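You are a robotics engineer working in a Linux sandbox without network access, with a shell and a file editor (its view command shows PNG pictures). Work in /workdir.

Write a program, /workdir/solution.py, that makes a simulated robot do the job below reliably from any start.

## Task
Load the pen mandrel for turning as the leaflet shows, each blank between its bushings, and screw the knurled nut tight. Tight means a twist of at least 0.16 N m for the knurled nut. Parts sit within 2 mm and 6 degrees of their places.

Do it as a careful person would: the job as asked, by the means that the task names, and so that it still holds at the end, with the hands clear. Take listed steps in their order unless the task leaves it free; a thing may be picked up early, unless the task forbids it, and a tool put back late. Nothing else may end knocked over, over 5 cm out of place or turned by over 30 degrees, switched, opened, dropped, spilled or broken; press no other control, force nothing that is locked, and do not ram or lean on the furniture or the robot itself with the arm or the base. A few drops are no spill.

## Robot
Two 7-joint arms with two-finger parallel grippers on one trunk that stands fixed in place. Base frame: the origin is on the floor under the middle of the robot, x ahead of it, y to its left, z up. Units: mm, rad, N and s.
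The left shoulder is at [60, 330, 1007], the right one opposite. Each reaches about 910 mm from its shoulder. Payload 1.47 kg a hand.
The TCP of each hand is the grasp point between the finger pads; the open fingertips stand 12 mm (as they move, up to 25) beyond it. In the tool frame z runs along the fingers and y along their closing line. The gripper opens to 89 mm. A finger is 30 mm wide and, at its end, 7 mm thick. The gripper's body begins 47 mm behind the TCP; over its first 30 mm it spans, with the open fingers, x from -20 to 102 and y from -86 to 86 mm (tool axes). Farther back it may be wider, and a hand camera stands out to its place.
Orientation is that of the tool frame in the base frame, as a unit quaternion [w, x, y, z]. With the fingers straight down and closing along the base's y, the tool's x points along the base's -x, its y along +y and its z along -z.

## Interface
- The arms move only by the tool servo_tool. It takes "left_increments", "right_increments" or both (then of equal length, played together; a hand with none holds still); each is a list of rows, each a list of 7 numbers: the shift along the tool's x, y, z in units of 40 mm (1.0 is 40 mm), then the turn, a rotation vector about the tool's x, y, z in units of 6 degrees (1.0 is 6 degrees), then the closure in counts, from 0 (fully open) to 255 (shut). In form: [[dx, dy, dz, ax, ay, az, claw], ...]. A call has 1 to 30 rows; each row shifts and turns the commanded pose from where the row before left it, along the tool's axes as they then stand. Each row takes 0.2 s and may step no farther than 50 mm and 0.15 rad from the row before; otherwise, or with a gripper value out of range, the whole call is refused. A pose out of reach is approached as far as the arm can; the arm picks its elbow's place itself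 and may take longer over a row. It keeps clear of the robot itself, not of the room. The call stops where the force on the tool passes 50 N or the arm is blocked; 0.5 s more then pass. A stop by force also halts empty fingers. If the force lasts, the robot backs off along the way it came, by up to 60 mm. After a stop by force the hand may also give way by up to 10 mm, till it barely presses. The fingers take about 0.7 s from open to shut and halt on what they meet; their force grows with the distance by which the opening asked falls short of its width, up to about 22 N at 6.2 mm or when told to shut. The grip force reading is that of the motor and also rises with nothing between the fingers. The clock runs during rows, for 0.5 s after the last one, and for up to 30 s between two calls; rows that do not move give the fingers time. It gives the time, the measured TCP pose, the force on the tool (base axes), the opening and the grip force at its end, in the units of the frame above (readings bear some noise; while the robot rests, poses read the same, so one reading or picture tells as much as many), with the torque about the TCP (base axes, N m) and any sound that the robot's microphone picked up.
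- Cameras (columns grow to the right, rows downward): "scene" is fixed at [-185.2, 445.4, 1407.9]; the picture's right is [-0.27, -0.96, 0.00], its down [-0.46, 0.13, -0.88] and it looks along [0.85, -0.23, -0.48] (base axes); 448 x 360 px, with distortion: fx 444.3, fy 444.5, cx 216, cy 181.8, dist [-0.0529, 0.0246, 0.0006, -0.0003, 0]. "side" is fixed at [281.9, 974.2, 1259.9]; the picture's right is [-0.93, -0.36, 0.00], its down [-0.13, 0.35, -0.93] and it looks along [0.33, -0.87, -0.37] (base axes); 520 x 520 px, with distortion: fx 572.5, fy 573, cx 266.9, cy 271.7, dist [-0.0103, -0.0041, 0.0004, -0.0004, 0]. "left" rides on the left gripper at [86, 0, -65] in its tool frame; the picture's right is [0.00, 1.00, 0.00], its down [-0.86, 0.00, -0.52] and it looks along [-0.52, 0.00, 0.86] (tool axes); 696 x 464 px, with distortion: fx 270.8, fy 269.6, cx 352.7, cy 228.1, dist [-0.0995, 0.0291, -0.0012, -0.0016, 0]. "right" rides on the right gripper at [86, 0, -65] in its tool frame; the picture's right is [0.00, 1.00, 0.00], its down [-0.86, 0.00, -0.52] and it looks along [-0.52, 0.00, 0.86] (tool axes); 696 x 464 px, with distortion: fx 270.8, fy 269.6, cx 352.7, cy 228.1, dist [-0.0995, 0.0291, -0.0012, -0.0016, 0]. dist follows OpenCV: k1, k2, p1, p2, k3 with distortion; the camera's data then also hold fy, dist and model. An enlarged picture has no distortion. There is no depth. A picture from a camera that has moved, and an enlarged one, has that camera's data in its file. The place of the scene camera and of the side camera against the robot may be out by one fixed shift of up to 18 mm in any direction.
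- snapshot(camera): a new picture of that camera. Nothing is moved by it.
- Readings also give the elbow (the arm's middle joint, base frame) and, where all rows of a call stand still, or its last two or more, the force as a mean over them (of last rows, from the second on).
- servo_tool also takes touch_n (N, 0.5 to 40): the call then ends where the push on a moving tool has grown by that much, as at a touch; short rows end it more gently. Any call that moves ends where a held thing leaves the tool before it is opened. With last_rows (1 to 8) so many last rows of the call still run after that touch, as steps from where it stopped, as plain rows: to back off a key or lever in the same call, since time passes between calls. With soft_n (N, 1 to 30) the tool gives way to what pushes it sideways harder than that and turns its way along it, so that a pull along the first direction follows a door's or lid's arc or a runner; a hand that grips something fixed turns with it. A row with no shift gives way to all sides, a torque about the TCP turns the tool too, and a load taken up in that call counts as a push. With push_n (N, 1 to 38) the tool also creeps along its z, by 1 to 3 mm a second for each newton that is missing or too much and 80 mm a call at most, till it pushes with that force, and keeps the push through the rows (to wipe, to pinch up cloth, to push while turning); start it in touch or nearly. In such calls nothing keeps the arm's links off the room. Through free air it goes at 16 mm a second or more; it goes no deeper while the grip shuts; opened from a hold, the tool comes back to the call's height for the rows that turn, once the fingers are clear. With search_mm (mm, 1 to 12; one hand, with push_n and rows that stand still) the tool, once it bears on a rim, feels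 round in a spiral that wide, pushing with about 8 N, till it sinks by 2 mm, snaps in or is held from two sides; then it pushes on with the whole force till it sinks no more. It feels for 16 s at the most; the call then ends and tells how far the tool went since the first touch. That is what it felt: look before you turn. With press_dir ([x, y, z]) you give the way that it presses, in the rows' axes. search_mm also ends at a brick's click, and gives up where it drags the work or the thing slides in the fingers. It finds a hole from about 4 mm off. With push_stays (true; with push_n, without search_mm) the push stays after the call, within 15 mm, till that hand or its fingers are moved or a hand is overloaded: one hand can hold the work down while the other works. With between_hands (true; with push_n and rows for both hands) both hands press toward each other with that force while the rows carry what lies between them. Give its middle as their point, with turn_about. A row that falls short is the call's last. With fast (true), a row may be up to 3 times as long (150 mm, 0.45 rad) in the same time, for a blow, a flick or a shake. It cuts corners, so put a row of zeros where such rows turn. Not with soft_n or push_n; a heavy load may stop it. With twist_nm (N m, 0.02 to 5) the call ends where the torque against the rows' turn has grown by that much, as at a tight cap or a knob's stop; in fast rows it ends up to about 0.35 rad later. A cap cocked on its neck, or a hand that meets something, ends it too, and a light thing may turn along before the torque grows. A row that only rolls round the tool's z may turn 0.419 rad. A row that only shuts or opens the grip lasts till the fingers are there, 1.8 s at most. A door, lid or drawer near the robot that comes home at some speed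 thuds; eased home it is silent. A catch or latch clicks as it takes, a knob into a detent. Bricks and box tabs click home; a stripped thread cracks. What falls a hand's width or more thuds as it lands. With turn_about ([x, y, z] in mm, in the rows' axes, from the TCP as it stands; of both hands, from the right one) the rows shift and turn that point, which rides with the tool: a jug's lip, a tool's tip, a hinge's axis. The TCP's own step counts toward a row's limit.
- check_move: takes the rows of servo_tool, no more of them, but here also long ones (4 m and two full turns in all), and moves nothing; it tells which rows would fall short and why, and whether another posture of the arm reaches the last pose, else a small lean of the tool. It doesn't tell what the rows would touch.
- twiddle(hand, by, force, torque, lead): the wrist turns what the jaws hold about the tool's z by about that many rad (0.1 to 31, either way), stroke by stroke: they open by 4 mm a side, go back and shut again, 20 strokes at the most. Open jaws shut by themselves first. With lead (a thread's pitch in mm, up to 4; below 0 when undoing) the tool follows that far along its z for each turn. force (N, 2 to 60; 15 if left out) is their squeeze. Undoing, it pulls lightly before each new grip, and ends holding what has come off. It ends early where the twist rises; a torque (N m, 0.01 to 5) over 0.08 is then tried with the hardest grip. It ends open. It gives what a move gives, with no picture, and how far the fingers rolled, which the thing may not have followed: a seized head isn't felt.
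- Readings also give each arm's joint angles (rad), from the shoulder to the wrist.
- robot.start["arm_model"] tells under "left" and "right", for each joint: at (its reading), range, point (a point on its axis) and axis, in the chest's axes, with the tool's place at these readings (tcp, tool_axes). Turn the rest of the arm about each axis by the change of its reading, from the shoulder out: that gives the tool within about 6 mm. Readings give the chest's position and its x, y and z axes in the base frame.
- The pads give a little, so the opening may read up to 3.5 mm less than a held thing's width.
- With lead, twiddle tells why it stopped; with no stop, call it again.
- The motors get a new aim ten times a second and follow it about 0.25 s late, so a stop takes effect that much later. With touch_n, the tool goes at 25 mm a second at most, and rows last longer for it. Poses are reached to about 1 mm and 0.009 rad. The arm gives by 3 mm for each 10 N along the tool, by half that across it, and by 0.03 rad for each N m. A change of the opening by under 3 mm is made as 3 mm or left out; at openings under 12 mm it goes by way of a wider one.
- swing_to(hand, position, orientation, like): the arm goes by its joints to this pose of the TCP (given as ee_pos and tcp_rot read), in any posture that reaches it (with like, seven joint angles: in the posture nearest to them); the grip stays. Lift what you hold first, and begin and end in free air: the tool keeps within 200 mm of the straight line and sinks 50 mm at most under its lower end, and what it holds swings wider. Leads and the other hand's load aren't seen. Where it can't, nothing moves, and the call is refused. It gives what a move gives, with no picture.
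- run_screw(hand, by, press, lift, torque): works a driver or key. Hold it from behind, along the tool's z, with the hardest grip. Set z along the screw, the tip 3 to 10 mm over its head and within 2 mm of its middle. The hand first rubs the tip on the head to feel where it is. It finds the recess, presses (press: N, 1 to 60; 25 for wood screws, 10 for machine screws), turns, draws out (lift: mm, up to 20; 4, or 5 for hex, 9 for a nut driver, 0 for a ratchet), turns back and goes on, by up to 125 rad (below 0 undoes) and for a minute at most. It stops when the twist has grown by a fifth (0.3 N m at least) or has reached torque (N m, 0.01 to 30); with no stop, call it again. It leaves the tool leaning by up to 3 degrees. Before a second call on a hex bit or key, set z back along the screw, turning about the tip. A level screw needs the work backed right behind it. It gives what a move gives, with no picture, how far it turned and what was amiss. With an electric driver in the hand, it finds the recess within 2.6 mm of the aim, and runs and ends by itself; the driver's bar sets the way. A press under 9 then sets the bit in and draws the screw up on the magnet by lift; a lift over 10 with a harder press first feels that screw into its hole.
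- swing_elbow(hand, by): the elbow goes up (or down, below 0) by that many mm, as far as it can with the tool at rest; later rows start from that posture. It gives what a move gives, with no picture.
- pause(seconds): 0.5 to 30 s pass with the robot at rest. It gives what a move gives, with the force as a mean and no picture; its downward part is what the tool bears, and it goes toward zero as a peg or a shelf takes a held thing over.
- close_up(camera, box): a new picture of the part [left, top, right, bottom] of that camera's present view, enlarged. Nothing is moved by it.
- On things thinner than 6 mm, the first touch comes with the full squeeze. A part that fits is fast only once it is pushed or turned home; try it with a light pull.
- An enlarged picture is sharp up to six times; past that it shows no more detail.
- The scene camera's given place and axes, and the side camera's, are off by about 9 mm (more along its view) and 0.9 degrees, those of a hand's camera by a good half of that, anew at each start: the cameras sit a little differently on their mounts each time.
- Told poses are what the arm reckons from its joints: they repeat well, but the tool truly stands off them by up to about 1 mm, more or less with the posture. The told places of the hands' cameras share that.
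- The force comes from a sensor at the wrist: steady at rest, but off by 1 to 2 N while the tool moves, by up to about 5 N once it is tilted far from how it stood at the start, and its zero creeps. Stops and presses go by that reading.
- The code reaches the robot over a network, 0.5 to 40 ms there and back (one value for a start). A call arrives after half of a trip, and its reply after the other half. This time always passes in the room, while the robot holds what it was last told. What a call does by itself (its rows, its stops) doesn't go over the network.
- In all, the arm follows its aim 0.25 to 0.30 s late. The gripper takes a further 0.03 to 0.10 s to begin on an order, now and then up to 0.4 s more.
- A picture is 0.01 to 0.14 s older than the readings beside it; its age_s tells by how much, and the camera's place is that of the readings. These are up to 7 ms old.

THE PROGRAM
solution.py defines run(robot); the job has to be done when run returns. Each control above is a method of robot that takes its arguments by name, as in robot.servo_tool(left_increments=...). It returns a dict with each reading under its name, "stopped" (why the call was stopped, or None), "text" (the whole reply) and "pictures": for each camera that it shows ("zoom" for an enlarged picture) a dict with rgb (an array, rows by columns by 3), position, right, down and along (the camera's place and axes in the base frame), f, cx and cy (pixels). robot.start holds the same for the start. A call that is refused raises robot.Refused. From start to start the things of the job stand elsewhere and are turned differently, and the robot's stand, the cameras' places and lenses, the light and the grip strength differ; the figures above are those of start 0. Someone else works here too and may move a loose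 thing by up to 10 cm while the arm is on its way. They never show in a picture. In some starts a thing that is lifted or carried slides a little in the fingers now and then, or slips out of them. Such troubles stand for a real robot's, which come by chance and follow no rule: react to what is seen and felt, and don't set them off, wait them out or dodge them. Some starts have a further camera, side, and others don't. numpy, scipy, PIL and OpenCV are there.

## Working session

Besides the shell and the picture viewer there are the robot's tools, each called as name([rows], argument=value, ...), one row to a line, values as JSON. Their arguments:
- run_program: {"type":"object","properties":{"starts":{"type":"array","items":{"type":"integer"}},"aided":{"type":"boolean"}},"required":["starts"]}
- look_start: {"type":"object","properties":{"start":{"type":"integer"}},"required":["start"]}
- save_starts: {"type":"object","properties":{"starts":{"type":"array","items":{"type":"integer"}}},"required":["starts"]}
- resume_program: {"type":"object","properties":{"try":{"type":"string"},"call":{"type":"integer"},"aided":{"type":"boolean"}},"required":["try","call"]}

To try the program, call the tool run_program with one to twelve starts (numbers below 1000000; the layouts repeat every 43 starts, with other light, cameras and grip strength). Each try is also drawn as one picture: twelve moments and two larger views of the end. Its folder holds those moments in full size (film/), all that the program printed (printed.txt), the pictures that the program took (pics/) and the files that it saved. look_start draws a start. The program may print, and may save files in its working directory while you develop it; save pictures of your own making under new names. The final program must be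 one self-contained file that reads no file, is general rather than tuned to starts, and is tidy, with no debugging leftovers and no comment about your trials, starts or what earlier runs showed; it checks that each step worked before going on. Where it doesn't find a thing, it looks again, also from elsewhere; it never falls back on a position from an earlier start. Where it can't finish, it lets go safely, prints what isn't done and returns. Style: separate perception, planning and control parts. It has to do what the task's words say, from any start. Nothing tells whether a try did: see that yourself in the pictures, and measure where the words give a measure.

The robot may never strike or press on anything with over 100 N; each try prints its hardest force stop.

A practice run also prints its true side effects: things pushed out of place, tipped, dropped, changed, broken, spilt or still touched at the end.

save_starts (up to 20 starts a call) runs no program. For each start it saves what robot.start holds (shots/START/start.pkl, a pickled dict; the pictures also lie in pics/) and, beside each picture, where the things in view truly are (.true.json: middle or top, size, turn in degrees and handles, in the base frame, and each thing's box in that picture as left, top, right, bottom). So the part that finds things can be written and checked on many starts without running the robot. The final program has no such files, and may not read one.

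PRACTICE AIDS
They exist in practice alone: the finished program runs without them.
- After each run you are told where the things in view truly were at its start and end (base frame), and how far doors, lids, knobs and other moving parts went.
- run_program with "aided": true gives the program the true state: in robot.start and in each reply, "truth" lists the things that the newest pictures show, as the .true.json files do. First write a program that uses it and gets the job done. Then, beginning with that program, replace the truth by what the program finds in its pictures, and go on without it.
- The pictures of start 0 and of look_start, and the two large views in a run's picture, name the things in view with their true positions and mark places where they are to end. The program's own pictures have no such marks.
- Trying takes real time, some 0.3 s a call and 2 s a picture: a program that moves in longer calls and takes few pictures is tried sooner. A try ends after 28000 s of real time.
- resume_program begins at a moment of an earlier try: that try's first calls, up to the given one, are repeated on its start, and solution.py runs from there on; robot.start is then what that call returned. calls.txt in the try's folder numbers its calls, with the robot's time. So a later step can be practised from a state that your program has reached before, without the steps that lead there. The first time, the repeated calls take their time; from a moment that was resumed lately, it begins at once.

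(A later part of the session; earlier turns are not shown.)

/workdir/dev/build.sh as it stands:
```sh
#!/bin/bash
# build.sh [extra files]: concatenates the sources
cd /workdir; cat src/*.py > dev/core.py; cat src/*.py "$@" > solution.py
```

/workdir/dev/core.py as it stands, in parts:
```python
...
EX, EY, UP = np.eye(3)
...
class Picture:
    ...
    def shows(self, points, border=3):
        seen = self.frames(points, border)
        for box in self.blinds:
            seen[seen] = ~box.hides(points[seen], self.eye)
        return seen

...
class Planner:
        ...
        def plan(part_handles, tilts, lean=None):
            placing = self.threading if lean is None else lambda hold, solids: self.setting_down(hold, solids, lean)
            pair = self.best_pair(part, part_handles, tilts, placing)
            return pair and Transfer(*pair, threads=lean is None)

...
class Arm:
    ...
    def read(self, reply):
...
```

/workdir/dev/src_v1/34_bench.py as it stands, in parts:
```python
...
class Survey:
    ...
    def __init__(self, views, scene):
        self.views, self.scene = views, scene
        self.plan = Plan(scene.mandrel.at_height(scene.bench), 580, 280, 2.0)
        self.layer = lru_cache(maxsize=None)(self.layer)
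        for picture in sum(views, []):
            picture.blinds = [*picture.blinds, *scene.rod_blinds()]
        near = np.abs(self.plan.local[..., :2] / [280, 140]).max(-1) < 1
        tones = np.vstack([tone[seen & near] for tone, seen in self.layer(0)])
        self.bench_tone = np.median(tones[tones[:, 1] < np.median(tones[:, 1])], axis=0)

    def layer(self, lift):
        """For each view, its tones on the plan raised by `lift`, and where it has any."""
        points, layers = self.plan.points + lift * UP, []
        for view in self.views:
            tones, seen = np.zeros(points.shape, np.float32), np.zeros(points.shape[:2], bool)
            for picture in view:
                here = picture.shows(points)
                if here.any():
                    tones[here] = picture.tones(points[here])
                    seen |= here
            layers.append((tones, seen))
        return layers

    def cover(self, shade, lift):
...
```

```bash
cd /workdir && cat src/50_control.py src/52_observer.py
```

```text
# ======================================================================================
# Control
# ======================================================================================

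class Trouble(Exception):
    """A step did not work out."""


def quaternion_matrix(q):
    w, vector = q[0], np.array(q[1:], float)
    size = np.linalg.norm(vector)
    return rotation(vector / max(size, 1e-9) * 2 * np.arctan2(size, w))


def matrix_quaternion(R):
    vector = rotation_vector(R)
    angle = np.linalg.norm(vector)
    return [float(np.cos(angle / 2)), *(vector / max(angle, 1e-9) * np.sin(angle / 2)).tolist()]


class Arm:
    """One arm with its gripper and camera."""
    ROW_SHIFT, ROW_TURN = 40.0, deg(6)     # the units of servo_tool's rows

    def __init__(self, robot, side):
        self.robot, self.side = robot, side
        self.chain = Chain(robot.start["arm_model"][side], robot.start["chest position"], robot.start["chest axes"])
        self.lens = {key: value for key, value in robot.start["pictures"][side].items() if key != "rgb"}
        self.size = np.array(np.shape(robot.start["pictures"][side]["rgb"])[1::-1])
        self.mount = np.zeros(6)
        self.claw = 0
        self.read(robot.start)
        self.aim = self.pose

    def read(self, reply):
        def value(name):
            return np.array(reply[f"{self.side}_{name}"], float)
        self.reply = reply
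        self.pose = Pose(value("ee_pos"), quaternion_matrix(value("tcp_rot")))
        self.joints, self.opening = value("joint angles"), float(value("opening"))
        self.force = value("mean force" if f"{self.side}_mean force" in reply else "ft_force")
        self.torque = value("torque")

    def call(self, control, **arguments):
        """A control other than servo_tool that may move this arm."""
        self.read(getattr(self.robot, control)(hand=self.side, **arguments))
        self.aim = self.pose
        return self.reply

    # ---- motion

    def rows(self, waypoints, step, turn):
        rows, last = [], self.aim
        for pose in waypoints:
            shift, spin = pose.p - last.p, rotation_vector(last.R.T @ pose.R)
            count = int(max(1, np.ceil(np.linalg.norm(shift) / step), np.ceil(np.linalg.norm(spin) / turn)))
            for k in range(count):
                axes = last.R @ rotation(spin * k / count)
                rows.append([*(axes.T @ shift / count / self.ROW_SHIFT).tolist(), *(spin / count / self.ROW_TURN).tolist(), self.claw])
            last = pose
        return rows

    def play(self, rows, **options):
        """Runs the rows; True if none was stopped or fell short."""
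        for first in range(0, len(rows), 30):
            self.read(self.robot.servo_tool(**{f"{self.side}_increments": rows[first:first + 30]}, **options))
            if self.reply["stopped"] or any("out of reach" in key for key in self.reply):
                return False
        return True

    def move(self, *waypoints, step=40.0, turn=0.13, **options):
        """Straight through the waypoints; True if the last was reached without a stop."""
        still = [] if options else [[0.0] * 6 + [self.claw]]
        arrived = self.play(self.rows(waypoints, step, turn) + still, **options)
        self.aim = waypoints[-1] if arrived else self.pose
        return arrived

    def can_follow(self, *waypoints):
        reply = self.robot.check_move(**{f"{self.side}_increments": self.rows(waypoints, 200.0, 0.8)})
        return not any("fall short" in key for key in reply)

    def swing(self, pose, joints, splits=0):
        """By the joints to a pose in free air, if need be half the way at a time; True if the arm got there."""
        try:
            self.call("swing_to", position=pose.p.tolist(), orientation=matrix_quaternion(pose.R), like=joints.tolist())
            return not self.reply["stopped"] and np.linalg.norm(self.pose.p - pose.p) < 10
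        except self.robot.Refused:
            if np.linalg.norm(self.pose.p - pose.p) < 80 and np.abs(self.joints - joints).max() < 0.7:
                return self.move(pose)
        halfway = (self.joints + joints) / 2
        via = Pose((self.pose.p + pose.p) / 2, self.chain.forward(halfway)[2].R)
        halfway = self.chain.solve(via, halfway) if splits else None
        return halfway is not None and self.swing(via, halfway, splits - 1) and self.swing(pose, joints, splits - 1)

    def travel(self, pose, joints=None):
        """To a pose high in free air with the elbow up, if need be by way of a relaxed posture; True if the arm got there."""
        joints = self.chain.solve(pose) if joints is None else joints
        if joints is None:
            return False
        arrived = self.swing(pose, joints, 3)
        for anchor in ((self.pose.p + pose.p) / 2, pose.p, self.chain.shoulder + EX):
            way = self.chain.outward(anchor)
            via = Pose(self.chain.shoulder + 480 * heading(way) + 130 * UP, facing(way, deg(15)))
            relaxed = None if arrived else self.chain.solve(via)
            if relaxed is not None:
                arrived = self.swing(via, relaxed, 2) and self.swing(pose, joints, 3)
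        if arrived:
            self.raise_elbow(joints)
        return arrived

    def raise_elbow(self, joints):
        """To where it would be with these joint angles, if it has sunk below that."""
        sag = 0 if joints is None else self.chain.forward(joints)[0][3, 2] - self.chain.forward(self.joints)[0][3, 2]
        if sag > 15:
            self.call("swing_elbow", by=float(sag))

    def park(self):
        """Out of the way, in front of its own shoulder."""
        return self.travel(Pose(self.chain.shoulder + [250, 0, 165], facing(0, 0)))

    def settle(self, target, tolerance=0.35):
        """To the target in free air, correcting sideways misses."""
        for _ in range(4):
            if not self.move(target.shifted(3 * UP), target):
                return False
            miss = self.pose.p - target.p
            if np.hypot(miss[0], miss[1]) < tolerance:
                break
            self.aim = Pose(self.pose.p, self.pose.R if np.linalg.norm(miss) > 1.5 else self.aim.R)
        return True

    def feel_down(self, push):
        """Presses straight down, feeling round for a hole where it meets a rim."""
        self.play([[0.0] * 6 + [self.claw]] * 2, push_n=push, search_mm=3, press_dir=(self.pose.R.T @ -UP).tolist())
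        self.aim = Pose(self.pose.p, self.aim.R)

    def set_opening(self, opening):
        self.claw = int(np.clip(round(255 * (1 - opening / FULL_OPENING)), 0, 255))
        self.play([[0.0] * 6 + [self.claw]] * 2)

    # ---- pictures

    def blinds(self):
        return [Box(self.pose @ box.pose, box.half + 1.5) for box in finger_boxes(self.opening)]

    def snapshot(self):
        return Picture(self.robot.snapshot(camera=self.side)["pictures"][self.side])

    def enlarge(self, middle, zoom):
        half = self.size / zoom / 2
        middle = np.clip(middle, half, self.size - half)
        reply = self.robot.close_up(camera=self.side, box=[*(middle - half).tolist(), *(middle + half).tolist()])
        return Picture(reply["pictures"]["zoom"], self.mount, self.blinds())

    def close_up(self, point, zoom):
        """An enlarged picture about a point, as near to its middle as the camera's view allows."""
        camera = self.pose @ CAMERA_IN_TOOL
        view = dict(self.lens, rgb=np.zeros((1, 1, 3)), position=camera.p, **dict(zip(("right", "down", "along"), camera.R.T)))
        return self.enlarge(Picture(view, self.mount).project(point), zoom)

    def look_at(self, point, size):
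        """A close-up that just takes in a thing of that size."""
        distance = np.linalg.norm((self.pose @ CAMERA_IN_TOOL).p - point)
        return self.close_up(point, np.clip(self.size[1] / self.lens["f"] * distance / size, 1.2, 6.0))

    def mosaic(self):
        """Four enlarged pictures that together show what lies ahead of the fingers."""
        return [self.enlarge(self.size * share, 2.5) for share in grid([0.31, 0.69], [0.2, 0.56])]


class Observer:
    """Carries the hand's camera about, high over the bench, to learn what is where."""
    # (azimuth, tilt, slant) in degrees of the views that fix the mandrel and the camera's mounting
    MANDREL_VIEWS = ((0, 20, -5), (60, 40, 5), (0, 50, 8), (-60, 40, 5), (-60, 0, -10), (60, 0, -10))
    # stations in the mandrel's frame: each further survey takes the next set
    STATIONS = (((190, -40), (0, -40), (-190, -40)),
                ((240, -10), (90, -90), (-90, 10), (-260, -70)),
                ((230, -100), (80, 20), (-100, -100), (-330, -10)))

    def __init__(self, arm):
        self.arm, self.surveys, self.finder = arm, 0, None
        self.unconfirmed = {}   # the survey's score for each part that has not been looked at since

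    def look_round(self):
        """Wide pictures of all that lies before the arm."""
        arm, pictures = self.arm, []
        for azimuth in deg([-30, 0, 30]):
            if arm.travel(Pose(arm.chain.shoulder + 400 * heading(azimuth) + 150 * UP, facing(azimuth, deg(45)))):
                pictures.append(arm.snapshot())
        arm.park()
        return pictures

    def measure_mandrel(self, guess):
        """Its pose, with y pointing away from the robot; None if it is not there."""
        arm, outward, sightings = self.arm, self.arm.chain.outward(guess.p), []
        for azimuth, tilt, slant in deg(self.MANDREL_VIEWS):
            if arm.travel(viewpoint(guess.p, 400, outward + azimuth, tilt, slant)):
                picture = arm.close_up(guess.p + 50 * UP, 3)
                pose = fit_mandrel(picture, guess, 16 if sightings else 26)
                if pose:
                    sightings.append((picture, pose))
                    guess = yawed(pose.p, pose.yaw)
        if len(sightings) < 4:
            return None
        mandrel, arm.mount = calibrate(sightings, self.finger_anchors(guess))
        return yawed(mandrel.p, mandrel.yaw + np.pi * (mandrel.R[:, 1] @ heading(outward) < 0))

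    def finger_anchors(self, mandrel):
        """Where the fingertips are and where they show, seen against the bench."""
        arm = self.arm
        arm.travel(viewpoint(mandrel.p, 400, arm.chain.outward(mandrel.p), deg(45), deg(8)))
        arm.set_opening(50)
        picture, fingers, tool = Picture(arm.close_up(arm.pose.to_world([0, 0, 8]), 2.2).shot), Fingers(arm.opening), arm.pose
        arm.set_opening(FULL_OPENING)
        seen, score = fit_fingers(picture, fingers, tool)
        return [(picture, tool.to_world(fingers.landmarks), seen.to_world(fingers.landmarks))] if score > 0.6 else []

    def stand(self, planner, poses):
        """To the first of the poses that the arm can take; False if there is none."""
        for pose in poses:
            joints = planner.posture(pose)
            if joints is not None and self.arm.travel(pose, joints):
                return True
        return False

    def survey(self, planner):
        """Finds the fixtures and the parts that are not yet on the rod."""
        arm, scene, views = self.arm, planner.scene, []
        rear = azimuth_of(scene.mandrel.R[:, 1])
        arm.set_opening(FULL_OPENING)
        for u, v in self.STATIONS[self.surveys % len(self.STATIONS)]:
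            spot = scene.mandrel.to_world([u, v, 0])
            aside = wrap(arm.chain.outward(spot) - rear)
            if self.stand(planner, (viewpoint(spot, 395, rear + share * aside, deg(24), slant)
                                    for share, slant in ((0, 0), (0.5, 0), (1, 0), (1, 0.2)))):
                views.append(arm.mosaic())
        self.surveys += 1
        if not views:
            raise Trouble("the bench could not be looked over")
        survey = Survey(views, scene)
        found = find_fixtures(survey)
        scene.fixtures = found + [old for old in scene.fixtures if all(old.model is not new.model for new in found)]
        scene.bare, self.finder = survey.bare_places(), PartFinder(survey)
        sightings = self.finder.find_all(STACK[scene.loaded:])
        scene.parts = [sighting.part for sighting in sightings]
        self.unconfirmed = {sighting.part: sighting.score for sighting in sightings}

    def confirm(self, planner, part):
        """Whether the part is there; one that was unclear or does not stand upright is inspected first."""
        score = self.unconfirmed.pop(part, None)
        if score is None or (score > PartFinder.SURE and part.lean < deg(5)):
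            return True
        return self.inspect(planner, part) or score > PartFinder.SURE

    def inspect(self, planner, part):
        """Looks at a part from several sides; True if it is made out, its pose then brought up to date."""
        arm, place, pictures = self.arm, part.pose.p, []
        outward = arm.chain.outward(place)
        arm.set_opening(FULL_OPENING)
        for aside, slant in deg(((-60, 25), (0, 5), (60, 25))):
            if self.stand(planner, (viewpoint(place, 390 / np.cos(slant + more), outward + share * aside, slant + more + deg(25), slant + more)
                                    for share, more in ((1, 0), (0.6, 0.15), (0.3, 0.3)))):
                pictures.append(arm.look_at(place, part.kind.diagonal + 50))
                pictures[-1].blinds = [*pictures[-1].blinds, *planner.scene.rod_blinds()]
        others = [other.solid() for other in planner.scene.parts if other is not part]
        sighting = self.finder.identify(part.kind, [place], lambda _: pictures, others, enough=0.6)
        if sighting.score > PartFinder.LIKELY:
            part.pose = sighting.part.pose
        return sighting.score > PartFinder.LIKELY

    def next_on_rod(self, planner):
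        """How far over its seat the next part of the stack sits; None if it is not on the rod."""
        arm, scene = self.arm, planner.scene
        kind, outward = STACK[scene.loaded], arm.chain.outward(scene.tip)
        for aside in deg([0, 25]):
            if self.stand(planner, [viewpoint(scene.tip, 300, outward + aside, deg(62), deg(50))]):
                height, score = on_rod(scene, arm.look_at(scene.seat(scene.loaded).p + 5 * UP, kind.diagonal + 40))
                if score > 0.41:
                    return height
        return None
```

```bash
cd /workdir && cat src/54_handler.py src/60_job.py
```

```text
class Handler:
    """Takes parts, and puts them on the bench or the rod. Each visit begins and ends at the height of travel."""
    TORQUE = 0.24   # N m, half as much again as the nut needs

    def __init__(self, arm, planner):
        self.arm, self.planner, self.scene = arm, planner, planner.scene
        self.hold, self.tip = None, planner.scene.tip
        self.way_out = []   # poses that lead from where the hand is back to the height of travel

    @property
    def held_pose(self):
        return self.arm.pose @ self.hold.pose

    def check_hold(self):
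        if self.hold and self.arm.opening < self.hold.width - 5:
            name, self.hold = self.hold.kind.name, None
            raise Trouble(f"the {name} slipped out of the fingers")

    def go(self, *waypoints, **options):
        """A move that is not meant to meet anything."""
        arrived = self.arm.move(*waypoints, **options)
        self.check_hold()
        if not arrived:
            raise Trouble(f"the hand was held up: {self.arm.reply['stopped'] or 'out of reach'}")

    def touch_down(self, depth, force, step=2.0):
        """Straight down by that much at most; True if something was touched."""
        arrived = self.arm.move(self.arm.aim.shifted(-depth * UP), step=step, touch_n=force)
        self.check_hold()
        return not arrived

    def descend(self, stance):
        """Through free air to the top of the stance's way, and down it."""
        arrived = self.arm.travel(stance.way[0], stance.joints)
        self.check_hold()
        if not arrived:
            self.planner.failures.append(stance.tool)
            raise Trouble("the arm found no way there")
        self.way_out = stance.way[::-1]
        if stance.way[1:]:
            self.go(*stance.way[1:], step=30)

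    def rise(self):
        """Straight up as far as the arm can, and along the way out to the height of travel."""
        arm = self.arm
        way, self.way_out = [pose.at_height(max(pose.p[2], arm.aim.p[2])) for pose in self.way_out], []
        upward = [arm.aim.at_height(pose.p[2]) for pose in way[:1]]
        for waypoints in (upward + way, upward + way, way):
            if not waypoints or arm.move(*waypoints, step=30):
                break

    @contextmanager
    def visit(self, stance):
        """Down to over the stance, and back up afterwards, whatever has happened."""
        try:
            self.descend(stance)
            yield
        finally:
            self.rise()

    def let_go(self, opening):
        self.hold = None
        self.arm.set_opening(opening)

    def look_at_hold(self, also=None):
        """Measures how the part now sits between the fingers, in a picture that takes in the point `also`."""
        arm, kind, expected = self.arm, self.hold.kind, self.held_pose
        middle = expected.p if also is None else (expected.p + also) / 2
        picture = arm.look_at(middle, kind.diagonal + 24 + (0 if also is None else kind.radius + 14))
        self.hold = Hold(kind, arm.pose.inverse() @ between_fingers(kind, expected, arm.pose, picture), self.hold.width)
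        return picture

    # ---- the bench

    def shift(self, part, transfer):
        """Carries the transfer out; False if the part rests otherwise than was thought, and nothing was done."""
        self.arm.set_opening(transfer.taking.opening)
        with self.visit(transfer.taking):
            if not self.take(part, transfer.taking):
                return False
            put = self.thread if transfer.threads else self.set_down
            put(self.carry(transfer))
        return True

    def take(self, part, stance):
        """Looks at the part, brings its pose up to date and closes on it; False if the stance does not suit that pose."""
        kind, planned = part.kind, Part(part.kind, stance.part_pose)
        self.go(stance.tool.shifted((kind.length + 25) * UP))
        picture = self.arm.look_at(planned.pose.p, kind.diagonal + 30)
        seen = resting(planned, picture, 6)
        other_way = Sighting(None, 0.0) if kind.reversible else resting(overturned(planned), picture, 6)
        if max(seen.score, other_way.score) < 0.2:
            raise Trouble(f"the {kind.name} is no longer where it was")
        if other_way.score > 1.15 * seen.score:
            part.pose = other_way.part.pose
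            return False
        part.pose = seen.part.pose
        tool = stance.hold.tool_for(part.pose)
        if np.linalg.norm(tool.p - stance.tool.p) > 4 or turn_between(tool.R, stance.tool.R) > deg(8):
            return False
        self.grasp(part, Stance(stance.hold, tool, stance.opening, stance.cost))
        self.scene.parts.remove(part)
        return True

    def grasp(self, part, stance):
        arm, width, over = self.arm, stance.hold.width, part.kind.length + 5
        arm.settle(stance.tool.shifted(over * UP))
        if self.touch_down(over, 4, step=5):
            if arm.pose.p[2] > stance.tool.p[2] + 4.5:
                self.planner.failures.append(stance.tool)
                raise Trouble(f"the fingers met something on their way to the {part.kind.name}")
            arm.move(arm.aim.shifted(UP))
        arm.set_opening(width + 4)
        arm.set_opening(0)
        if not width - 3.5 < arm.opening < width + 2:
            self.planner.failures.append(stance.tool)
            arm.set_opening(max(stance.opening, arm.opening + 5))
            raise Trouble(f"the fingers did not close on the {part.kind.name}")
        self.hold = Hold(part.kind, arm.pose.inverse() @ part.pose, width)

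    def carry(self, transfer):
        """Brings the held part over its new place, low where there is room so that it has not far to fall;
        gives the stance in which to let go of it."""
        arm, routes = self.arm, self.planner.low_routes(self.hold, self.arm.aim, self.arm.joints, transfer)
        routes = ((route, placing) for route, placing in routes if arm.can_follow(*route, placing.tool, *placing.way[::-1]))
        route, placing = next(routes, (None, transfer.placing))
        self.go(arm.aim.shifted(20 * UP), step=5)
        if route is None:
            self.rise()
            self.check_hold()
            self.descend(placing)
        else:
            start, end, *climb = route
            self.way_out = [end.shifted(70 * UP), *climb, *placing.way[::-1]]
            self.go(start, start, end, end, *climb, step=30)
            self.way_out = placing.way[::-1]
            arm.raise_elbow(arm.chain.solve(arm.pose, arm.joints))
        return placing

    def set_down(self, stance):
        """Leaves the held part on the bench."""
        kind, target = self.hold.kind, stance.part_pose
        self.go(stance.tool.shifted(40 * UP))
        self.look_at_hold()
        tool = self.hold.tool_for(target)
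        self.go(tool.shifted(35 * UP), tool.shifted(12 * UP), step=15)
        self.touch_down(20 + stance.drop, 3)
        self.let_go(stance.opening)
        self.scene.parts.append(Part(kind, target.shifted(-stance.drop * UP)))

    # ---- the rod

    def line_up(self, stance):
        """Brings the part upright just over the rod, by sight; gives the stance for the hold as it now is."""
        scene, kind, seating = self.scene, self.hold.kind, self.planner.seating
        spin, solids = stance.part_pose.yaw - scene.mandrel.yaw, scene.solids()
        for _ in range(3):
            self.go(stance.over(self.tip, 10, kind.radius + 14))
            tip, score = find_tip(self.look_at_hold(also=self.tip), scene.mandrel, 4.0)
            self.tip = tip if score > 0.5 else self.tip
            stance = seating(self.hold, spin, solids) or seating(self.hold, spin, solids, room=0.0)
            if stance is None:
                raise Trouble(f"the {kind.name} has slid too far in the fingers")
            if turn_between(stance.tool.R, self.arm.pose.R) < deg(3):
                break
        self.go(stance.over(self.tip, 12))
        self.arm.settle(stance.over(self.tip, 4))
        self.check_hold()
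        return stance

    def over_goal(self):
        return self.held_pose.p[2] - self.scene.goal().p[2]

    def feel_down(self):
        self.arm.feel_down(6)
        self.check_hold()

    def enter(self):
        """Down onto the rod's end; True if the rod has gone into the bore."""
        if self.touch_down(13, 4):
            self.feel_down()
        lower_end = self.held_pose.to_world([0, 0, -self.hold.kind.length / 2])
        if self.hold.kind is NUT:
            return flat_distance(lower_end, self.tip) < 2.5 and -6 < lower_end[2] - self.tip[2] < 7
        return lower_end[2] < self.tip[2] - 6

    def thread(self, stance):
        """Slips the held part over the rod, down to its seat, and lets go; the nut is left on the rod's end."""
        for _ in range(3):
            stance = self.line_up(stance)
            if self.enter():
                break
            self.go(self.arm.aim.shifted(15 * UP), step=10)
        else:
            raise Trouble(f"the {self.hold.kind.name} does not go onto the rod")
        if self.hold.kind is not NUT:
            self.slide_down(stance.drop)
        self.let_go(stance.opening)

    def slide_down(self, drop):
        """Along the rod till the part is `drop` over its seat, or home."""
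        arm, free = self.arm, self.over_goal() - (drop or 12)
        if free > 2:
            arm.move(arm.aim.shifted(-free * UP), step=15, soft_n=3)
            arm.aim = Pose(arm.pose.p, arm.aim.R)
            self.check_hold()
        if not drop and self.over_goal() > 1:
            self.touch_down(self.over_goal() + 4, 5)
            if self.over_goal() > 2:
                self.feel_down()

    def reseat(self, part, stance):
        """Takes hold of a part that is caught on the rod, and works it home."""
        self.arm.set_opening(stance.opening)
        with self.visit(stance):
            self.go(stance.tool.shifted((part.kind.length + 15) * UP))
            self.grasp(part, stance)
            self.feel_down()
            self.let_go(stance.opening)

    def tighten(self, stance):
        """Turns the nut down till the twist has risen to the torque twice running."""
        arm, stops = self.arm, 0
        tool = stance.tool.shifted((self.tip - self.scene.tip))
        arm.set_opening(stance.opening)
        with self.visit(stance):
            arm.settle(tool.shifted(25 * UP))
            if self.touch_down(25, 4, step=5):
                raise Trouble("the fingers met something on their way to the nut")
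            for _ in range(8):
                stopped = arm.call("twiddle", by=20, lead=Mandrel.PITCH, torque=self.TORQUE)["stopped"] or ""
                stops = stops + 1 if "torque asked" in stopped else 0
                if stops == 2 or "hold nothing" in stopped:
                    break
            arm.set_opening(stance.opening)
        if stops < 2:
            raise Trouble("the nut does not come tight")


# ======================================================================================
# The job
# ======================================================================================

class Job:
    SETBACKS = 8    # how often it may go wrong with one part before the job is given up
    CAUGHT = 3.2    # a part that shows this much higher than those below it did is not home

    def __init__(self, robot):
        self.robot = robot
        self.arms = [Arm(robot, side) for side in ("left", "right")]
        self.observer = self.handler = self.planner = self.scene = None
        self.heights = [0.0]    # how far over their seats the collar and the loaded parts showed

    def park(self, first, second):
        """Parks the first arm; if the second is in its way, that one too."""
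        if not first.park():
            second.park()
            first.park()

    def mandrel_guesses(self):
        """Where the mandrel may be: by the first pictures, then by each hand's look round."""
        yield from spot_mandrel([Picture(shot) for shot in self.robot.start["pictures"].values()])
        for arm, idle in (self.arms, self.arms[::-1]):
            self.park(idle, arm)
            yield from spot_mandrel(Observer(arm).look_round())

    def set_out(self):
        """Finds the mandrel, and picks the arm that is nearer to it."""
        for guess in self.mandrel_guesses():
            arm, idle = sorted(self.arms, key=lambda arm: flat_distance(arm.chain.shoulder, guess.p))
            self.park(idle, arm)
            self.observer = Observer(arm)
            mandrel = self.observer.measure_mandrel(guess)
            if mandrel:
                self.scene = Scene(mandrel)
                self.planner = Planner(arm.chain, self.scene)
                self.handler = Handler(arm, self.planner)
                return
        raise Trouble("the mandrel was not found")

    def load(self):
        """Loads part after part; after a setback it first takes stock."""
        self.observer.survey(self.planner)
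        setbacks = 0
        while self.scene.loaded < len(STACK):
            try:
                if not (setbacks and self.take_stock()):
                    self.fetch()
                self.finish()
                self.scene.loaded, setbacks = self.scene.loaded + 1, 0
            except Trouble:
                setbacks += 1
                if setbacks > self.SETBACKS:
                    raise

    def take_stock(self):
        """Empties the hand and looks again; True if the next part turns out to be on the rod."""
        self.empty_hand()
        if self.observer.next_on_rod(self.planner) is not None:
            return True
        self.observer.survey(self.planner)
        return False

    def empty_hand(self):
        hold = self.handler and self.handler.hold
        if hold:
            stance = self.planner.setting_down(hold, self.scene.solids(), 0.0) or self.planner.dumping(hold)
            if stance is None:
                raise Trouble(f"there is no room to put the {hold.kind.name} down")
            with self.handler.visit(stance):
                self.handler.set_down(stance)

    def next_transfer(self):
        """The part to take next and the plan for it; of two alike, the one nearer to the rod."""
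        kind = STACK[self.scene.loaded]
        parts = [part for part in self.scene.parts if part.kind is kind]
        for part in sorted(parts, key=lambda part: flat_distance(part.pose.p, self.scene.tip)):
            if not self.observer.confirm(self.planner, part):
                self.scene.parts.remove(part)
                continue
            transfer = self.planner.transfer(part)
            if transfer:
                return part, transfer
        raise Trouble(f"the {kind.name} cannot be {'taken where it lies' if parts else 'found'}")

    def fetch(self):
        """Brings the next part onto the rod, if need be by way of better places on the bench."""
        for _ in range(8):
            part, transfer = self.next_transfer()
            if self.handler.shift(part, transfer) and transfer.threads:
                return
        raise Trouble(f"the {STACK[self.scene.loaded].name} cannot be got into a good hold")

    def on_rod(self):
        """The next part as it shows on the rod, and how far it is from home."""
        scene, kind, height = self.scene, STACK[self.scene.loaded], self.observer.next_on_rod(self.planner)
        if height is None:
            raise Trouble(f"the {kind.name} is not on the rod")
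        gap = height - np.median(self.heights)
        self.heights += [height] * int(gap < self.CAUGHT)
        return Part(kind, scene.seat(scene.loaded).shifted(gap * UP)), gap

    def finish(self):
        """Sees to it that the part on the rod is home, and the nut tight."""
        part, gap = self.on_rod()
        if part.kind is NUT or gap >= self.CAUGHT:
            stance = (self.planner.turning if part.kind is NUT else self.planner.regripping)(part)
            if stance is None:
                raise Trouble(f"the {part.kind.name} cannot be reached on the rod")
            if part.kind is NUT:
                self.handler.tighten(stance)
            else:
                self.handler.reseat(part, stance)
            if self.on_rod()[1] > self.CAUGHT + 1:
                raise Trouble(f"the {part.kind.name} does not go home")

    def report(self, reason):
        left = STACK[self.scene.loaded if self.scene else 0:]
        print(f"Not done: {reason}. Still to be fitted: {', '.join(kind.name for kind in left)}.")

    def retire(self):
        """Leaves nothing in the hand, and both hands clear of the work."""
        for step in [self.empty_hand] + [arm.park for arm in self.arms]:
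            try:
                step()
            except (Trouble, self.robot.Refused) as trouble:
                print(f"Not cleared away: {trouble}.")


def run(robot):
    job = Job(robot)
    try:
        job.set_out()
        job.load()
        print("The mandrel is loaded and its nut is tight.")
    except (Trouble, robot.Refused) as trouble:
        job.report(trouble)
    job.retire()
```

```bash
cd /workdir && cat dev/spy.py dev/dig.py dev/draw.py
```

```text
import pickle, time, sys, resource
np.set_printoptions(suppress=True,precision=2,linewidth=190)
NAMES={'spacer':SPACER,'steel bushing':STEEL_BUSHING,'long pen blank':LONG_BLANK,'brass bushing':BRASS_BUSHING,'short pen blank':SHORT_BLANK,'black bushing':BLACK_BUSHING,'knurled nut':NUT}
STATE=dict(t=0,n=0,truth=[],job=None); DUMP=[]
def say(*a): print(f"[{STATE['n']:3d} {STATE['t']:5.0f}s]",*a,file=open('log.txt','a'))
def true_of(kind,p):
    c=[t for t in STATE['truth'] if NAMES.get(t['name']) is kind]
    if not c: return ''
    t=min(c,key=lambda t:np.linalg.norm(p-t['centre'])); return f"err {p-t['centre']} true tilt {t['tilt']}"
def pk(pic): return (pic.shot,[(b.pose.p,b.pose.R,b.half) for b in pic.blinds],STATE['job'].observer.arm.mount)
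def traced(owner,name,show):
    g=owner if isinstance(owner,dict) else None
    f=g[name] if g else getattr(owner,name)
    def w(*a,**k):
        try: r=f(*a,**k)
        except Trouble as e:
            if not getattr(e,'said',0): e.said=1; say('TROUBLE in',name,':',e)
            raise
        s=show(r,*a,**k) if show else None
        if s: say(name,s)
        return r
    if g: g[name]=w
    else: setattr(owner,name,w)
def st(a): return f"tilt {np.degrees(np.arctan2(a.tool.R[2,0],-a.tool.R[2,2])):.0f} az {np.degrees(wrap(hand_azimuth(a.tool)-STATE['job'].planner.chain.outward(a.tool.p))):.0f} c {a.cost:.1f} way {len(a.way)}"
def sh_transfer(t,pl,part):
    if not t: return f'{part.kind.name} NONE'
    return f"{part.kind.name}: {st(t.taking)} w {t.taking.hold.width:.0f}+{t.taking.opening-t.taking.hold.width:.0f} -> {'rod' if t.threads else 'bench lean %.0f'%np.degrees(Part(None,t.placing.part_pose).lean)} {st(t.placing)} drop {t.placing.drop}"
def sh_rest(r,part,pic,slack):
    DUMP.append(dict(tag='rest',n=STATE['n'],kind=KINDS.index(part.kind),pose=(part.pose.p,part.pose.R),pic=pk(pic)))
    return f"{r.score:.2f} shift {r.part.pose.p-part.pose.p} turn {np.degrees(turn_between(r.part.pose.R,part.pose.R)):.1f} lean {np.degrees(part.lean):.0f} {true_of(part.kind,r.part.pose.p)}"
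def sh_held(r,kind,exp,tool,pic):
    ax=facing(hand_azimuth(tool),0)*[1,-1,-1]
    DUMP.append(dict(tag='held',n=STATE['n'],kind=KINDS.index(kind),pose=(exp.p,exp.R),tool=(tool.p,tool.R),pic=pk(pic)))
    return f"{support(kind,r,pic)/100:.2f} shift {(r.p-exp.p)@ax} turn {np.degrees(rotation_vector(r.R@exp.R.T)@ax)} {true_of(kind,r.p)}"
def sh_rod(r,sc,pic):
    DUMP.append(dict(tag='rod',n=STATE['n'],loaded=sc.loaded,M=(sc.mandrel.p,sc.mandrel.R),pic=pk(pic)))
    return f"{STACK[sc.loaded].name} {np.array(r)} {true_of(STACK[sc.loaded],sc.seat(sc.loaded).p)}"
G=globals()
traced(Planner,'transfer',sh_transfer); traced(G,'resting',sh_rest); traced(G,'between_fingers',sh_held); traced(G,'on_rod',sh_rod)
traced(G,'find_tip',lambda r,pic,M,s: STATE['job'].scene and f"{r[0]-STATE['job'].scene.tip} {r[1]:.2f}")
traced(G,'calibrate',lambda r,s,a: f"{r[0].p} yaw {np.degrees(r[0].yaw):.1f} mount {r[1][:3]} {np.degrees(r[1][3:])} views {len(s)} anchors {len(a)}")
traced(PartFinder,'find_all',lambda r,*a:'; '.join(f"{s.part.kind.name} {s.part.pose.p.round()} {np.degrees(s.part.lean):.0f}deg {s.score:.2f}" for s in r))
traced(PartFinder,'identify',lambda r,self,kind,*a,**k: k and (f"{kind.name} {r.score:.2f}"+(f" {r.part.pose.p} lean {np.degrees(r.part.lean):.0f} {true_of(kind,r.part.pose.p)}" if r.part else '')))
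def sh_feel(r,arm,push):
    h=STATE['job'].handler
    return f"over goal {h.over_goal():.1f} lateral {(h.held_pose.p-h.tip)[:2]} F {arm.force}"
traced(Arm,'feel_down',sh_feel)
traced(Handler,'touch_down',lambda r,h,d,*a,**k: (r or h.hold) and f"{r} "+(f"over goal {h.over_goal():.1f}" if h.hold else f"z {h.arm.pose.p[2]:.1f}"))
traced(Job,'report',lambda r,j,why:str(why))
for n in ('take','carry','set_down','thread','tighten','reseat'): traced(Handler,n,None)
def sh_follow(r,arm,*route):
    route=route[:4] if flat_distance(route[-1].p,STATE['job'].scene.tip)<60 else route[:2]
    STATE['route']=f"lift {route[0].p[2]-arm.aim.p[2]:.0f} across {flat_distance(route[0].p,route[1].p):.0f} turn {np.degrees(turn_between(route[0].R,route[1].R)):.0f}"+(f" back {flat_distance(route[2].p,route[3].p):.0f}" if route[2:] else ''); return f"{r} "+STATE['route']
traced(Arm,'can_follow',sh_follow)
def pp(p): return (p.p,p.R)
_lr=Planner.low_routes
def lr(self,hold,tool,joints,t):
    sc=self.scene; models=[BUSHING_BOARD,BLANK_STAND,KIT_TRAY,Leaflet,Wall]
    DUMP.append(dict(tag='route',n=STATE['n'],M=pp(sc.mandrel),loaded=sc.loaded,fix=[(models.index(f.model),pp(f.pose)) for f in sc.fixtures],parts=[(KINDS.index(p.kind),pp(p.pose)) for p in sc.parts],
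        hold=(KINDS.index(hold.kind),pp(hold.pose),hold.width),tool=pp(tool),joints=joints,threads=t.threads,placing=(pp(t.placing.tool),t.placing.cost,[pp(w) for w in t.placing.way]),chain=self.chain.__dict__|{'tool':pp(self.chain.tool)}))
    return _lr(self,hold,tool,joints,t)
Planner.low_routes=lr
traced(Handler,'descend',lambda r,h,s: h.hold and 'HIGH carry')
traced(Arm,'raise_elbow',lambda r,arm,q: STATE['job'].handler and STATE['job'].handler.hold and q is not None and np.abs(arm.joints-q).max()>.8 and f"wanted {q} got {arm.joints}")
for n in ('fetch','finish','take_stock'): traced(Job,n,None)
def sh_travel(r,arm,pose,joints=None):
    n=STATE.pop('ref',0); q=arm.chain.solve(pose) if joints is None else joints
    if n or not r or np.abs(arm.joints-q).max()>.5: return f"{r} refusals {n} wanted {q} got {arm.joints}"
traced(Arm,'travel',sh_travel)
_init=Job.__init__
def init(self,robot): STATE['job']=self; _init(self,robot)
Job.__init__=init
_run=run
def run(robot):
    class Spy:
        def __getattr__(self,n):
            f=getattr(robot,n)
            if n in('start','Refused'): return f
            def g(**k):
                try: r=f(**k)
                except robot.Refused as e: (say('refused',n,e) if n!='swing_to' else STATE.update(ref=STATE.get('ref',0)+1)); raise
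                STATE['n']+=1; STATE['t']=r.get('t',STATE['t'])
                if n=='swing_elbow': say(n,k)
                if n=='twiddle': say(n,r.get('fingers rolled'),r[k['hand']+'_ee_pos'])
                if r.get('truth'): STATE['truth']=r['truth']
                if r.get('stopped') and 'touch_n' not in k and 'search_mm' not in k: say(n,'stopped:',r['stopped'])
                for key in r:
                    if 'out of reach' in key or 'sound' in key: say(n,key,r[key])
                return r
            return g
    t0=time.process_time()
    try: _run(Spy())
    finally: pickle.dump(DUMP,open('dump.pkl','wb'))
    say('END loaded',STATE['job'].scene and STATE['job'].scene.loaded,f'cpu {time.process_time()-t0:.0f} rss {resource.getrusage(0).ru_maxrss/1024:.0f}')
import sys,glob,re
import numpy as np
def vec(l,k):
    m=re.search(k+r' \[([^\]]*)\]',l); return np.array(m.group(1).split(),float) if m else np.zeros(3)
for pat in sys.argv[1:]:
  for f in sorted(glob.glob(f'/workdir/runs/{pat}*/log.txt')):
    print('==',f.split('/')[3]); prev=''; rods=[]; flips=[]; tw=0; lifts=[]
    for l in open(f):
        l=l.rstrip()
        if not l or l.startswith('....'): continue
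        w=l.split(']',1)[-1].split(); k=w[0] if w else ''; show=True
        if k=='calibrate': show='views 6 anchors 1' not in l
        elif k=='find_all': l=l[:13]+' survey '+'; '.join(s for s in l[22:].split('; ') if ' 0deg' not in s or float(s.split()[-1])<.38)+f" n={l.count('deg')}"
        elif k=='transfer': show='bench' in l or 'NONE' in l or max(map(float,re.findall(r' c ([\d.]+)',l)))>6 or 'drop 0' not in l
        elif k=='resting':
            if prev.split(']',1)[-1].split()[0]=='resting' and prev[:5]==l[:5]: flips.append(prev.split()[prev.split().index('resting')+1]+'/'+w[1]); show=False
            else: show=float(w[1])<.33 or np.abs(vec(l,'shift')).max()>2.5
        elif k=='between_fingers': show=float(w[1])<.12 or np.abs(vec(l,'shift')).max()>2 or np.abs(vec(l,'turn')).max()>3 or 3<int(w[-1] if w[-1].isdigit() else 0)%90<87
        elif k=='find_tip': show=float(w[-1])>.5 and np.abs(vec(l,'find_tip')).max()>1
        elif k=='touch_down': show='True' in l and 'goal' in l and float(w[-1])>2 or ' z ' in l
        elif k=='feel_down': show=float(w[3])>1.5
        elif k=='on_rod':
            v=vec(l,'(?:spacer|bushing|blank|nut)'); rods.append(f'{v[0]:.1f}:{v[1]:.2f}'); show=False
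        elif k=='travel': show='False' in l
        elif k=='swing_elbow': show=False
        elif k=='can_follow': show='False' in l; lifts+=[w[3]]*(not show)
        elif k=='twiddle':
            show='stopped' in l and 'torque asked' not in l
            if 'stopped' not in l: tw+=float(w[1]) if w[1]!='None' else 0
        if show: print(l[:210])
        prev=l
    print('   rod',' '.join(rods),'| flips',' '.join(flips),f'| twiddle {tw:.1f} | lifts',' '.join(lifts))
import sys; sys.path.insert(0,'/workdir/dev')
from core import *
import pickle,glob
np.set_printoptions(suppress=True,precision=2,linewidth=190)
def overlay(pic,items,scale=1,crop=None,out=None):
    """items: (model,pose,colour)"""
    im=np.ascontiguousarray(pic.rgb[...,::-1]); o=np.zeros(2)
    if crop is not None:
        c=pic.project(crop[0]); h=crop[1]*pic.scale(crop[0]); scale=out/(2*h); o=c-h
        im=cv2.warpAffine(im,np.array([[scale,0,-o[0]*scale],[0,scale,-o[1]*scale]]),(out,out),flags=cv2.INTER_CUBIC)
    elif scale!=1: im=cv2.warpAffine(im,np.array([[scale,0,0],[0,scale,0]],float),(int(im.shape[1]*scale),int(im.shape[0]*scale)),flags=cv2.INTER_CUBIC)
    for model,pose,col in items:
        loc,_=pic.outline(model,pose,1.5)
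        if len(loc):
            for x,y in (pic.project(pose.to_world(loc))-o)*scale: cv2.circle(im,(int(x*16),int(y*16)),10,col,-1,cv2.LINE_AA,4)
    return im
def sheet(ims,cols,name):
    ims=list(ims)
    while len(ims)%cols: ims.append(np.zeros_like(ims[0]))
    cv2.imwrite('/workdir/v/'+name,np.vstack([np.hstack(ims[i:i+cols]) for i in range(0,len(ims),cols)]))
def label(im,t,y=12):
    cv2.putText(im,t,(3,y),cv2.FONT_HERSHEY_SIMPLEX,0.4,(0,255,255),1); return im
NAMES={'spacer':SPACER,'steel bushing':STEEL_BUSHING,'long pen blank':LONG_BLANK,'brass bushing':BRASS_BUSHING,'short pen blank':SHORT_BLANK,'black bushing':BLACK_BUSHING,'knurled nut':NUT}
def surveys(): return {int(f.split('start')[1].split('/')[0]):f for f in sorted(glob.glob('/workdir/runs/01[5-7]_start*/survey.pkl')) if 'start86' not in f}
def load(s):
    d=pickle.load(open(surveys()[s],'rb'))
    d['views']=[[Picture(shot,d['mount'],[Box(Pose(p,R),h) for p,R,h in bl]) for shot,bl in v] for v in d['views']]
    d['M']=Pose(*d['M']); tr=[]
    for t in d['truth']:
        if not any(t['name']==o['name'] and np.linalg.norm(np.subtract(t['centre'],o['centre']))<4 for o in tr): tr.append(t)
    d['truth']=tr; d['by']={t['name']:t for t in tr}
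    return d
def true_parts(d):
    dz=d['M'].p[2]-748
    out=[]
    for t in d['truth']:
        if t['name'] in NAMES:
            out.append(Part(NAMES[t['name']],Pose(np.array(t['centre'])+[0,0,dz],rotation(deg(t['yaw'])*UP)@rotation(deg(t['tilt'])*EY))))
    return sorted(out,key=lambda p:KINDS.index(p.kind))
def best_tile(view,p):
    ok=[q for q in view if q.frames(p,15)]
    return min(ok,key=lambda q:np.abs(q.project(p)/q.rgb.shape[1::-1]-.5).max()) if ok else None
def scene(s):
    d=pickle.load(open('/workdir/dev/scenes.pkl','rb'))[s]; models=[BUSHING_BOARD,BLANK_STAND,KIT_TRAY,Leaflet,Wall]
    sc=Scene(Pose(*d['M']),[Fixture(models[i],Pose(p,R)) for i,p,R in d['fx']],[Part(KINDS[i],Pose(p,R)) for i,p,R in d['parts']],d['bare'])
    st=pickle.load(open(f'/workdir/shots/{s%43}/start.pkl','rb'))
    return Planner(Chain(st['arm_model'][d['side']],st['chest position'],st['chest axes']),sc)
def describe(pl,t):
    if not t: return 'NONE'
    def st(a): return f"tilt {np.degrees(np.arctan2(a.tool.R[2,0],-a.tool.R[2,2])):.0f} az {np.degrees(wrap(hand_azimuth(a.tool)-pl.chain.outward(a.tool.p))):.0f} c {a.cost:.1f}"
    return f"{st(t.taking)} w {t.taking.hold.width:.0f}+{t.taking.opening-t.taking.hold.width:.0f} -> {'rod' if t.threads else 'bench lean %.0f'%np.degrees(Part(None,t.placing.part_pose).lean)} {st(t.placing)} drop {t.placing.drop}"
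def topview(pl,centre,half=130,size=330,extra=()):
    sc=pl.scene; M=sc.mandrel; c=M.to_local(centre)[:2]; k=size/2/half; im=np.full((size,size,3),255,np.uint8)
    def px(p): l=M.to_local(p)[...,:2]-c; return np.stack([size/2+k*l[...,0],size/2-k*l[...,1]],-1)
    for so,col in [(s,(0,0,0)) for s in sc.solids()[1:]]+[(s,(0,0,255)) for s in extra]:
        if so.half.max()>1000: continue
        pts=so.pose.to_world(grid(*[[-h,h] for h in so.half])) if isinstance(so,Box) else so.pose.to_world(np.vstack([circle(so.half[0],z,16)[0] for z in(-so.half[2],so.half[2])]))
        cv2.polylines(im,[cv2.convexHull(px(pts).astype(np.int32))],True,col,1)
    d=unit((pl.chain.shoulder-centre)*[1,1,0]); cv2.line(im,tuple(px(centre+d*60).astype(int)),tuple(px(centre+d*130).astype(int)),(0,160,0),1)
    return im
def dump(run):
    D=pickle.load(open(glob.glob(f'/workdir/runs/{run}*/dump.pkl')[0],'rb'))
    for d in D:
        if 'pic' not in d: continue
        shot,bl,mount=d['pic']; d['pic']=Picture(shot,mount,[Box(Pose(p,R),h) for p,R,h in bl])
        for k in ('pose','tool','M'):
            if k in d: d[k]=Pose(*d[k])
        if 'kind' in d: d['kind']=KINDS[d['kind']]
    return D
def routed(d):
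    """planner, hold, tool, joints, transfer of a 'route' dump"""
    models=[BUSHING_BOARD,BLANK_STAND,KIT_TRAY,Leaflet,Wall]
    sc=Scene(Pose(*d['M']),[Fixture(models[i],Pose(*p)) for i,p in d['fix']],[Part(KINDS[i],Pose(*p)) for i,p in d['parts']],None,d['loaded'])
    ch=Chain.__new__(Chain); ch.__dict__.update(d['chain']); ch.tool=Pose(*ch.tool)
    hold=Hold(KINDS[d['hold'][0]],Pose(*d['hold'][1]),d['hold'][2]); t,c,w=d['placing']
    return Planner(ch,sc),hold,Pose(*d['tool']),d['joints'],Transfer(None,Stance(hold,Pose(*t),hold.width+8,c,0,[Pose(*x) for x in w]),d['threads'])
```

```bash
cd /workdir && python3 - <<'E'
import re
p='src/34_bench.py'; s=open(p).read()
s=s.replace("""        self.layer = lru_cache(maxsize=None)(self.layer)
""","""        self.layers = {}
""")
s=s.replace("""        points, layers = self.plan.points + lift * UP, []
        for view in self.views:
            tones, seen = np.zeros(points.shape, np.float32), np.zeros(points.shape[:2], bool)
            for picture in view:
                here = picture.shows(points)
                if here.any():
                    tones[here] = picture.tones(points[here])
                    seen |= here
            layers.append((tones, seen))
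        return layers
""","""        if lift not in self.layers:
            self.layers[lift] = [self.tones(view, self.plan.points + lift * UP) for view in self.views]
        return self.layers[lift]

    @staticmethod
    def tones(view, points):
        tones, seen = np.zeros(points.shape, np.float32), np.zeros(points.shape[:2], bool)
        for picture in view:
            here = picture.shows(points)
            if here.any():
                tones[here] = picture.tones(points[here])
                seen |= here
        return tones, seen
""")
open(p,'w').write(s)
E
dev/build.sh dev/spy.py; cat runs/036_start306/log.txt | cut -c1-260 | tail -40; ls runs/036_start306/pics | wc -l; ls runs/036_start306/pics | head -30; free -m; ps aux --sort=-rss | head -5
```

```text
[164   270s] touch_down False over goal 71.8
[166   274s] touch_down True over goal -0.7
[170   279s] on_rod short blank [-0.8   0.75] err [ 0.42  0.9  -0.29] true tilt 0
[170   279s] transfer black bushing: tilt 62 az 7 c 0.2 way 1 w 16+16 -> rod tilt 62 az 2 c 0.0 way 1 drop 0
[174   286s] resting 0.59 shift [ 1.59  1.03 -0.42] turn 0.0 lean 0 err [ 0.65  0.21 -0.09] true tilt 0
[174   286s] resting 0.42 shift [2.38 1.24 0.28] turn 0.0 lean 180 err [1.44 0.43 0.62] true tilt 0
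[182   295s] can_follow True lift 20 across 96 turn 15 back 38
[186   302s] between_fingers 0.52 shift [-0.17 -0.42 -0.06] turn [ 0.02  0.32 -0.  ] err [0.5  0.14 0.18] true tilt 0
[186   302s] find_tip [ 0.45 -0.21  0.  ] 0.91
[192   310s] touch_down False over goal 30.6
[197   317s] on_rod black bushing [-0.5   0.79] err [ 0.42 -0.1   0.21] true tilt 0
[197   317s] TROUBLE in fetch : the spacer cannot be found
[199   318s] on_rod spacer [8.8  0.18] err [ -0.58  -0.1  155.71] true tilt 0
[220   327s] find_all knurled nut [576. 450. 752.] 0deg 0.43
[220   327s] TROUBLE in fetch : the spacer cannot be found
[222   338s] on_rod spacer [9.7  0.18] err [ -0.58  -0.1  155.71] true tilt 0
[243   346s] find_all knurled nut [576. 450. 751.] 0deg 0.52
[243   346s] TROUBLE in fetch : the spacer cannot be found
[245   349s] on_rod spacer [8.5  0.18] err [ -0.58  -0.1  155.71] true tilt 0
[261   360s] find_all knurled nut [577. 449. 752.] 0deg 0.55; spacer [659. 316. 755.] 0deg 0.19
[268   384s] identify spacer 0.08 [659.98 317.86 755.36] lean 90 err [ -4.02   7.86 -15.64] true tilt 0
[268   384s] TROUBLE in fetch : the spacer cannot be taken where it lies
[270   387s] on_rod spacer [9.4  0.18] err [ -0.58  -0.1  155.71] true tilt 0
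[291   402s] find_all knurled nut [577. 449. 752.] 0deg 0.54
[291   402s] TROUBLE in fetch : the spacer cannot be found
[293   417s] on_rod spacer [7.9  0.17] err [ -0.58  -0.1  155.71] true tilt 0
[314   432s] find_all knurled nut [576. 450. 752.] 0deg 0.51
[314   432s] TROUBLE in fetch : the spacer cannot be found
[316   448s] on_rod spacer [8.8  0.19] err [ -0.58  -0.1  155.71] true tilt 0
[332   460s] find_all knurled nut [577. 450. 752.] 0deg 0.55; spacer [658. 317. 755.] 90deg 0.19
[339   484s] identify spacer 0.06 [662.8  312.78 757.24] lean 19 err [ -1.2    2.78 -13.76] true tilt 0
[339   484s] TROUBLE in fetch : the spacer cannot be taken where it lies
[341   487s] on_rod spacer [9.4  0.17] err [ -0.58  -0.1  155.71] true tilt 0
[362   502s] find_all knurled nut [577. 449. 752.] 0deg 0.45
[362   502s] TROUBLE in fetch : the spacer cannot be found
[364   516s] on_rod spacer [8.8  0.18] err [ -0.58  -0.1  155.71] true tilt 0
[385   529s] find_all knurled nut [577. 450. 752.] 0deg 0.48
[385   529s] TROUBLE in fetch : the spacer cannot be found
[385   529s] report the spacer cannot be found
[387   543s] END loaded 6 cpu 145
350
000_left.json
000_left.png
000_right.json
000_right.png
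000_scene.json
000_scene.png
000_side.json
000_side.png
004_zoom.json
004_zoom.png
006_zoom.json
006_zoom.png
009_zoom.json
009_zoom.png
011_zoom.json
011_zoom.png
013_zoom.json
013_zoom.png
016_zoom.json
016_zoom.png
019_zoom.json
019_zoom.png
024_zoom.json
024_zoom.png
025_zoom.json
025_zoom.png
026_zoom.json
026_zoom.png
027_zoom.json
027_zoom.png
               total        used        free      shared  buff/cache   available
Mem:            3984         367        3356          13         488        3617
Swap:              0           0           0
USER       PID %CPU %MEM    VSZ   RSS TTY      STAT START   TIME COMMAND
root         1  0.4  0.3  66264 14144 ?        S<Ll 15:37   1:46 /process_api --firecracker-init --addr 0.0.0.0:2024 --max-ws-buffer-size 32768 --block-local-connections --log-vsock-port 5002 --control-vsock-port 5001 --listen-vsock-port 2024 --tcp-readiness-only --auth-required
agent    15595  0.0  0.1   7112  4192 ?        R    22:27   0:00 ps aux --sort=-rss
agent      445  0.0  0.0   6168  3612 ?        Ss   15:37   0:00 bash /dev/fd/3
```

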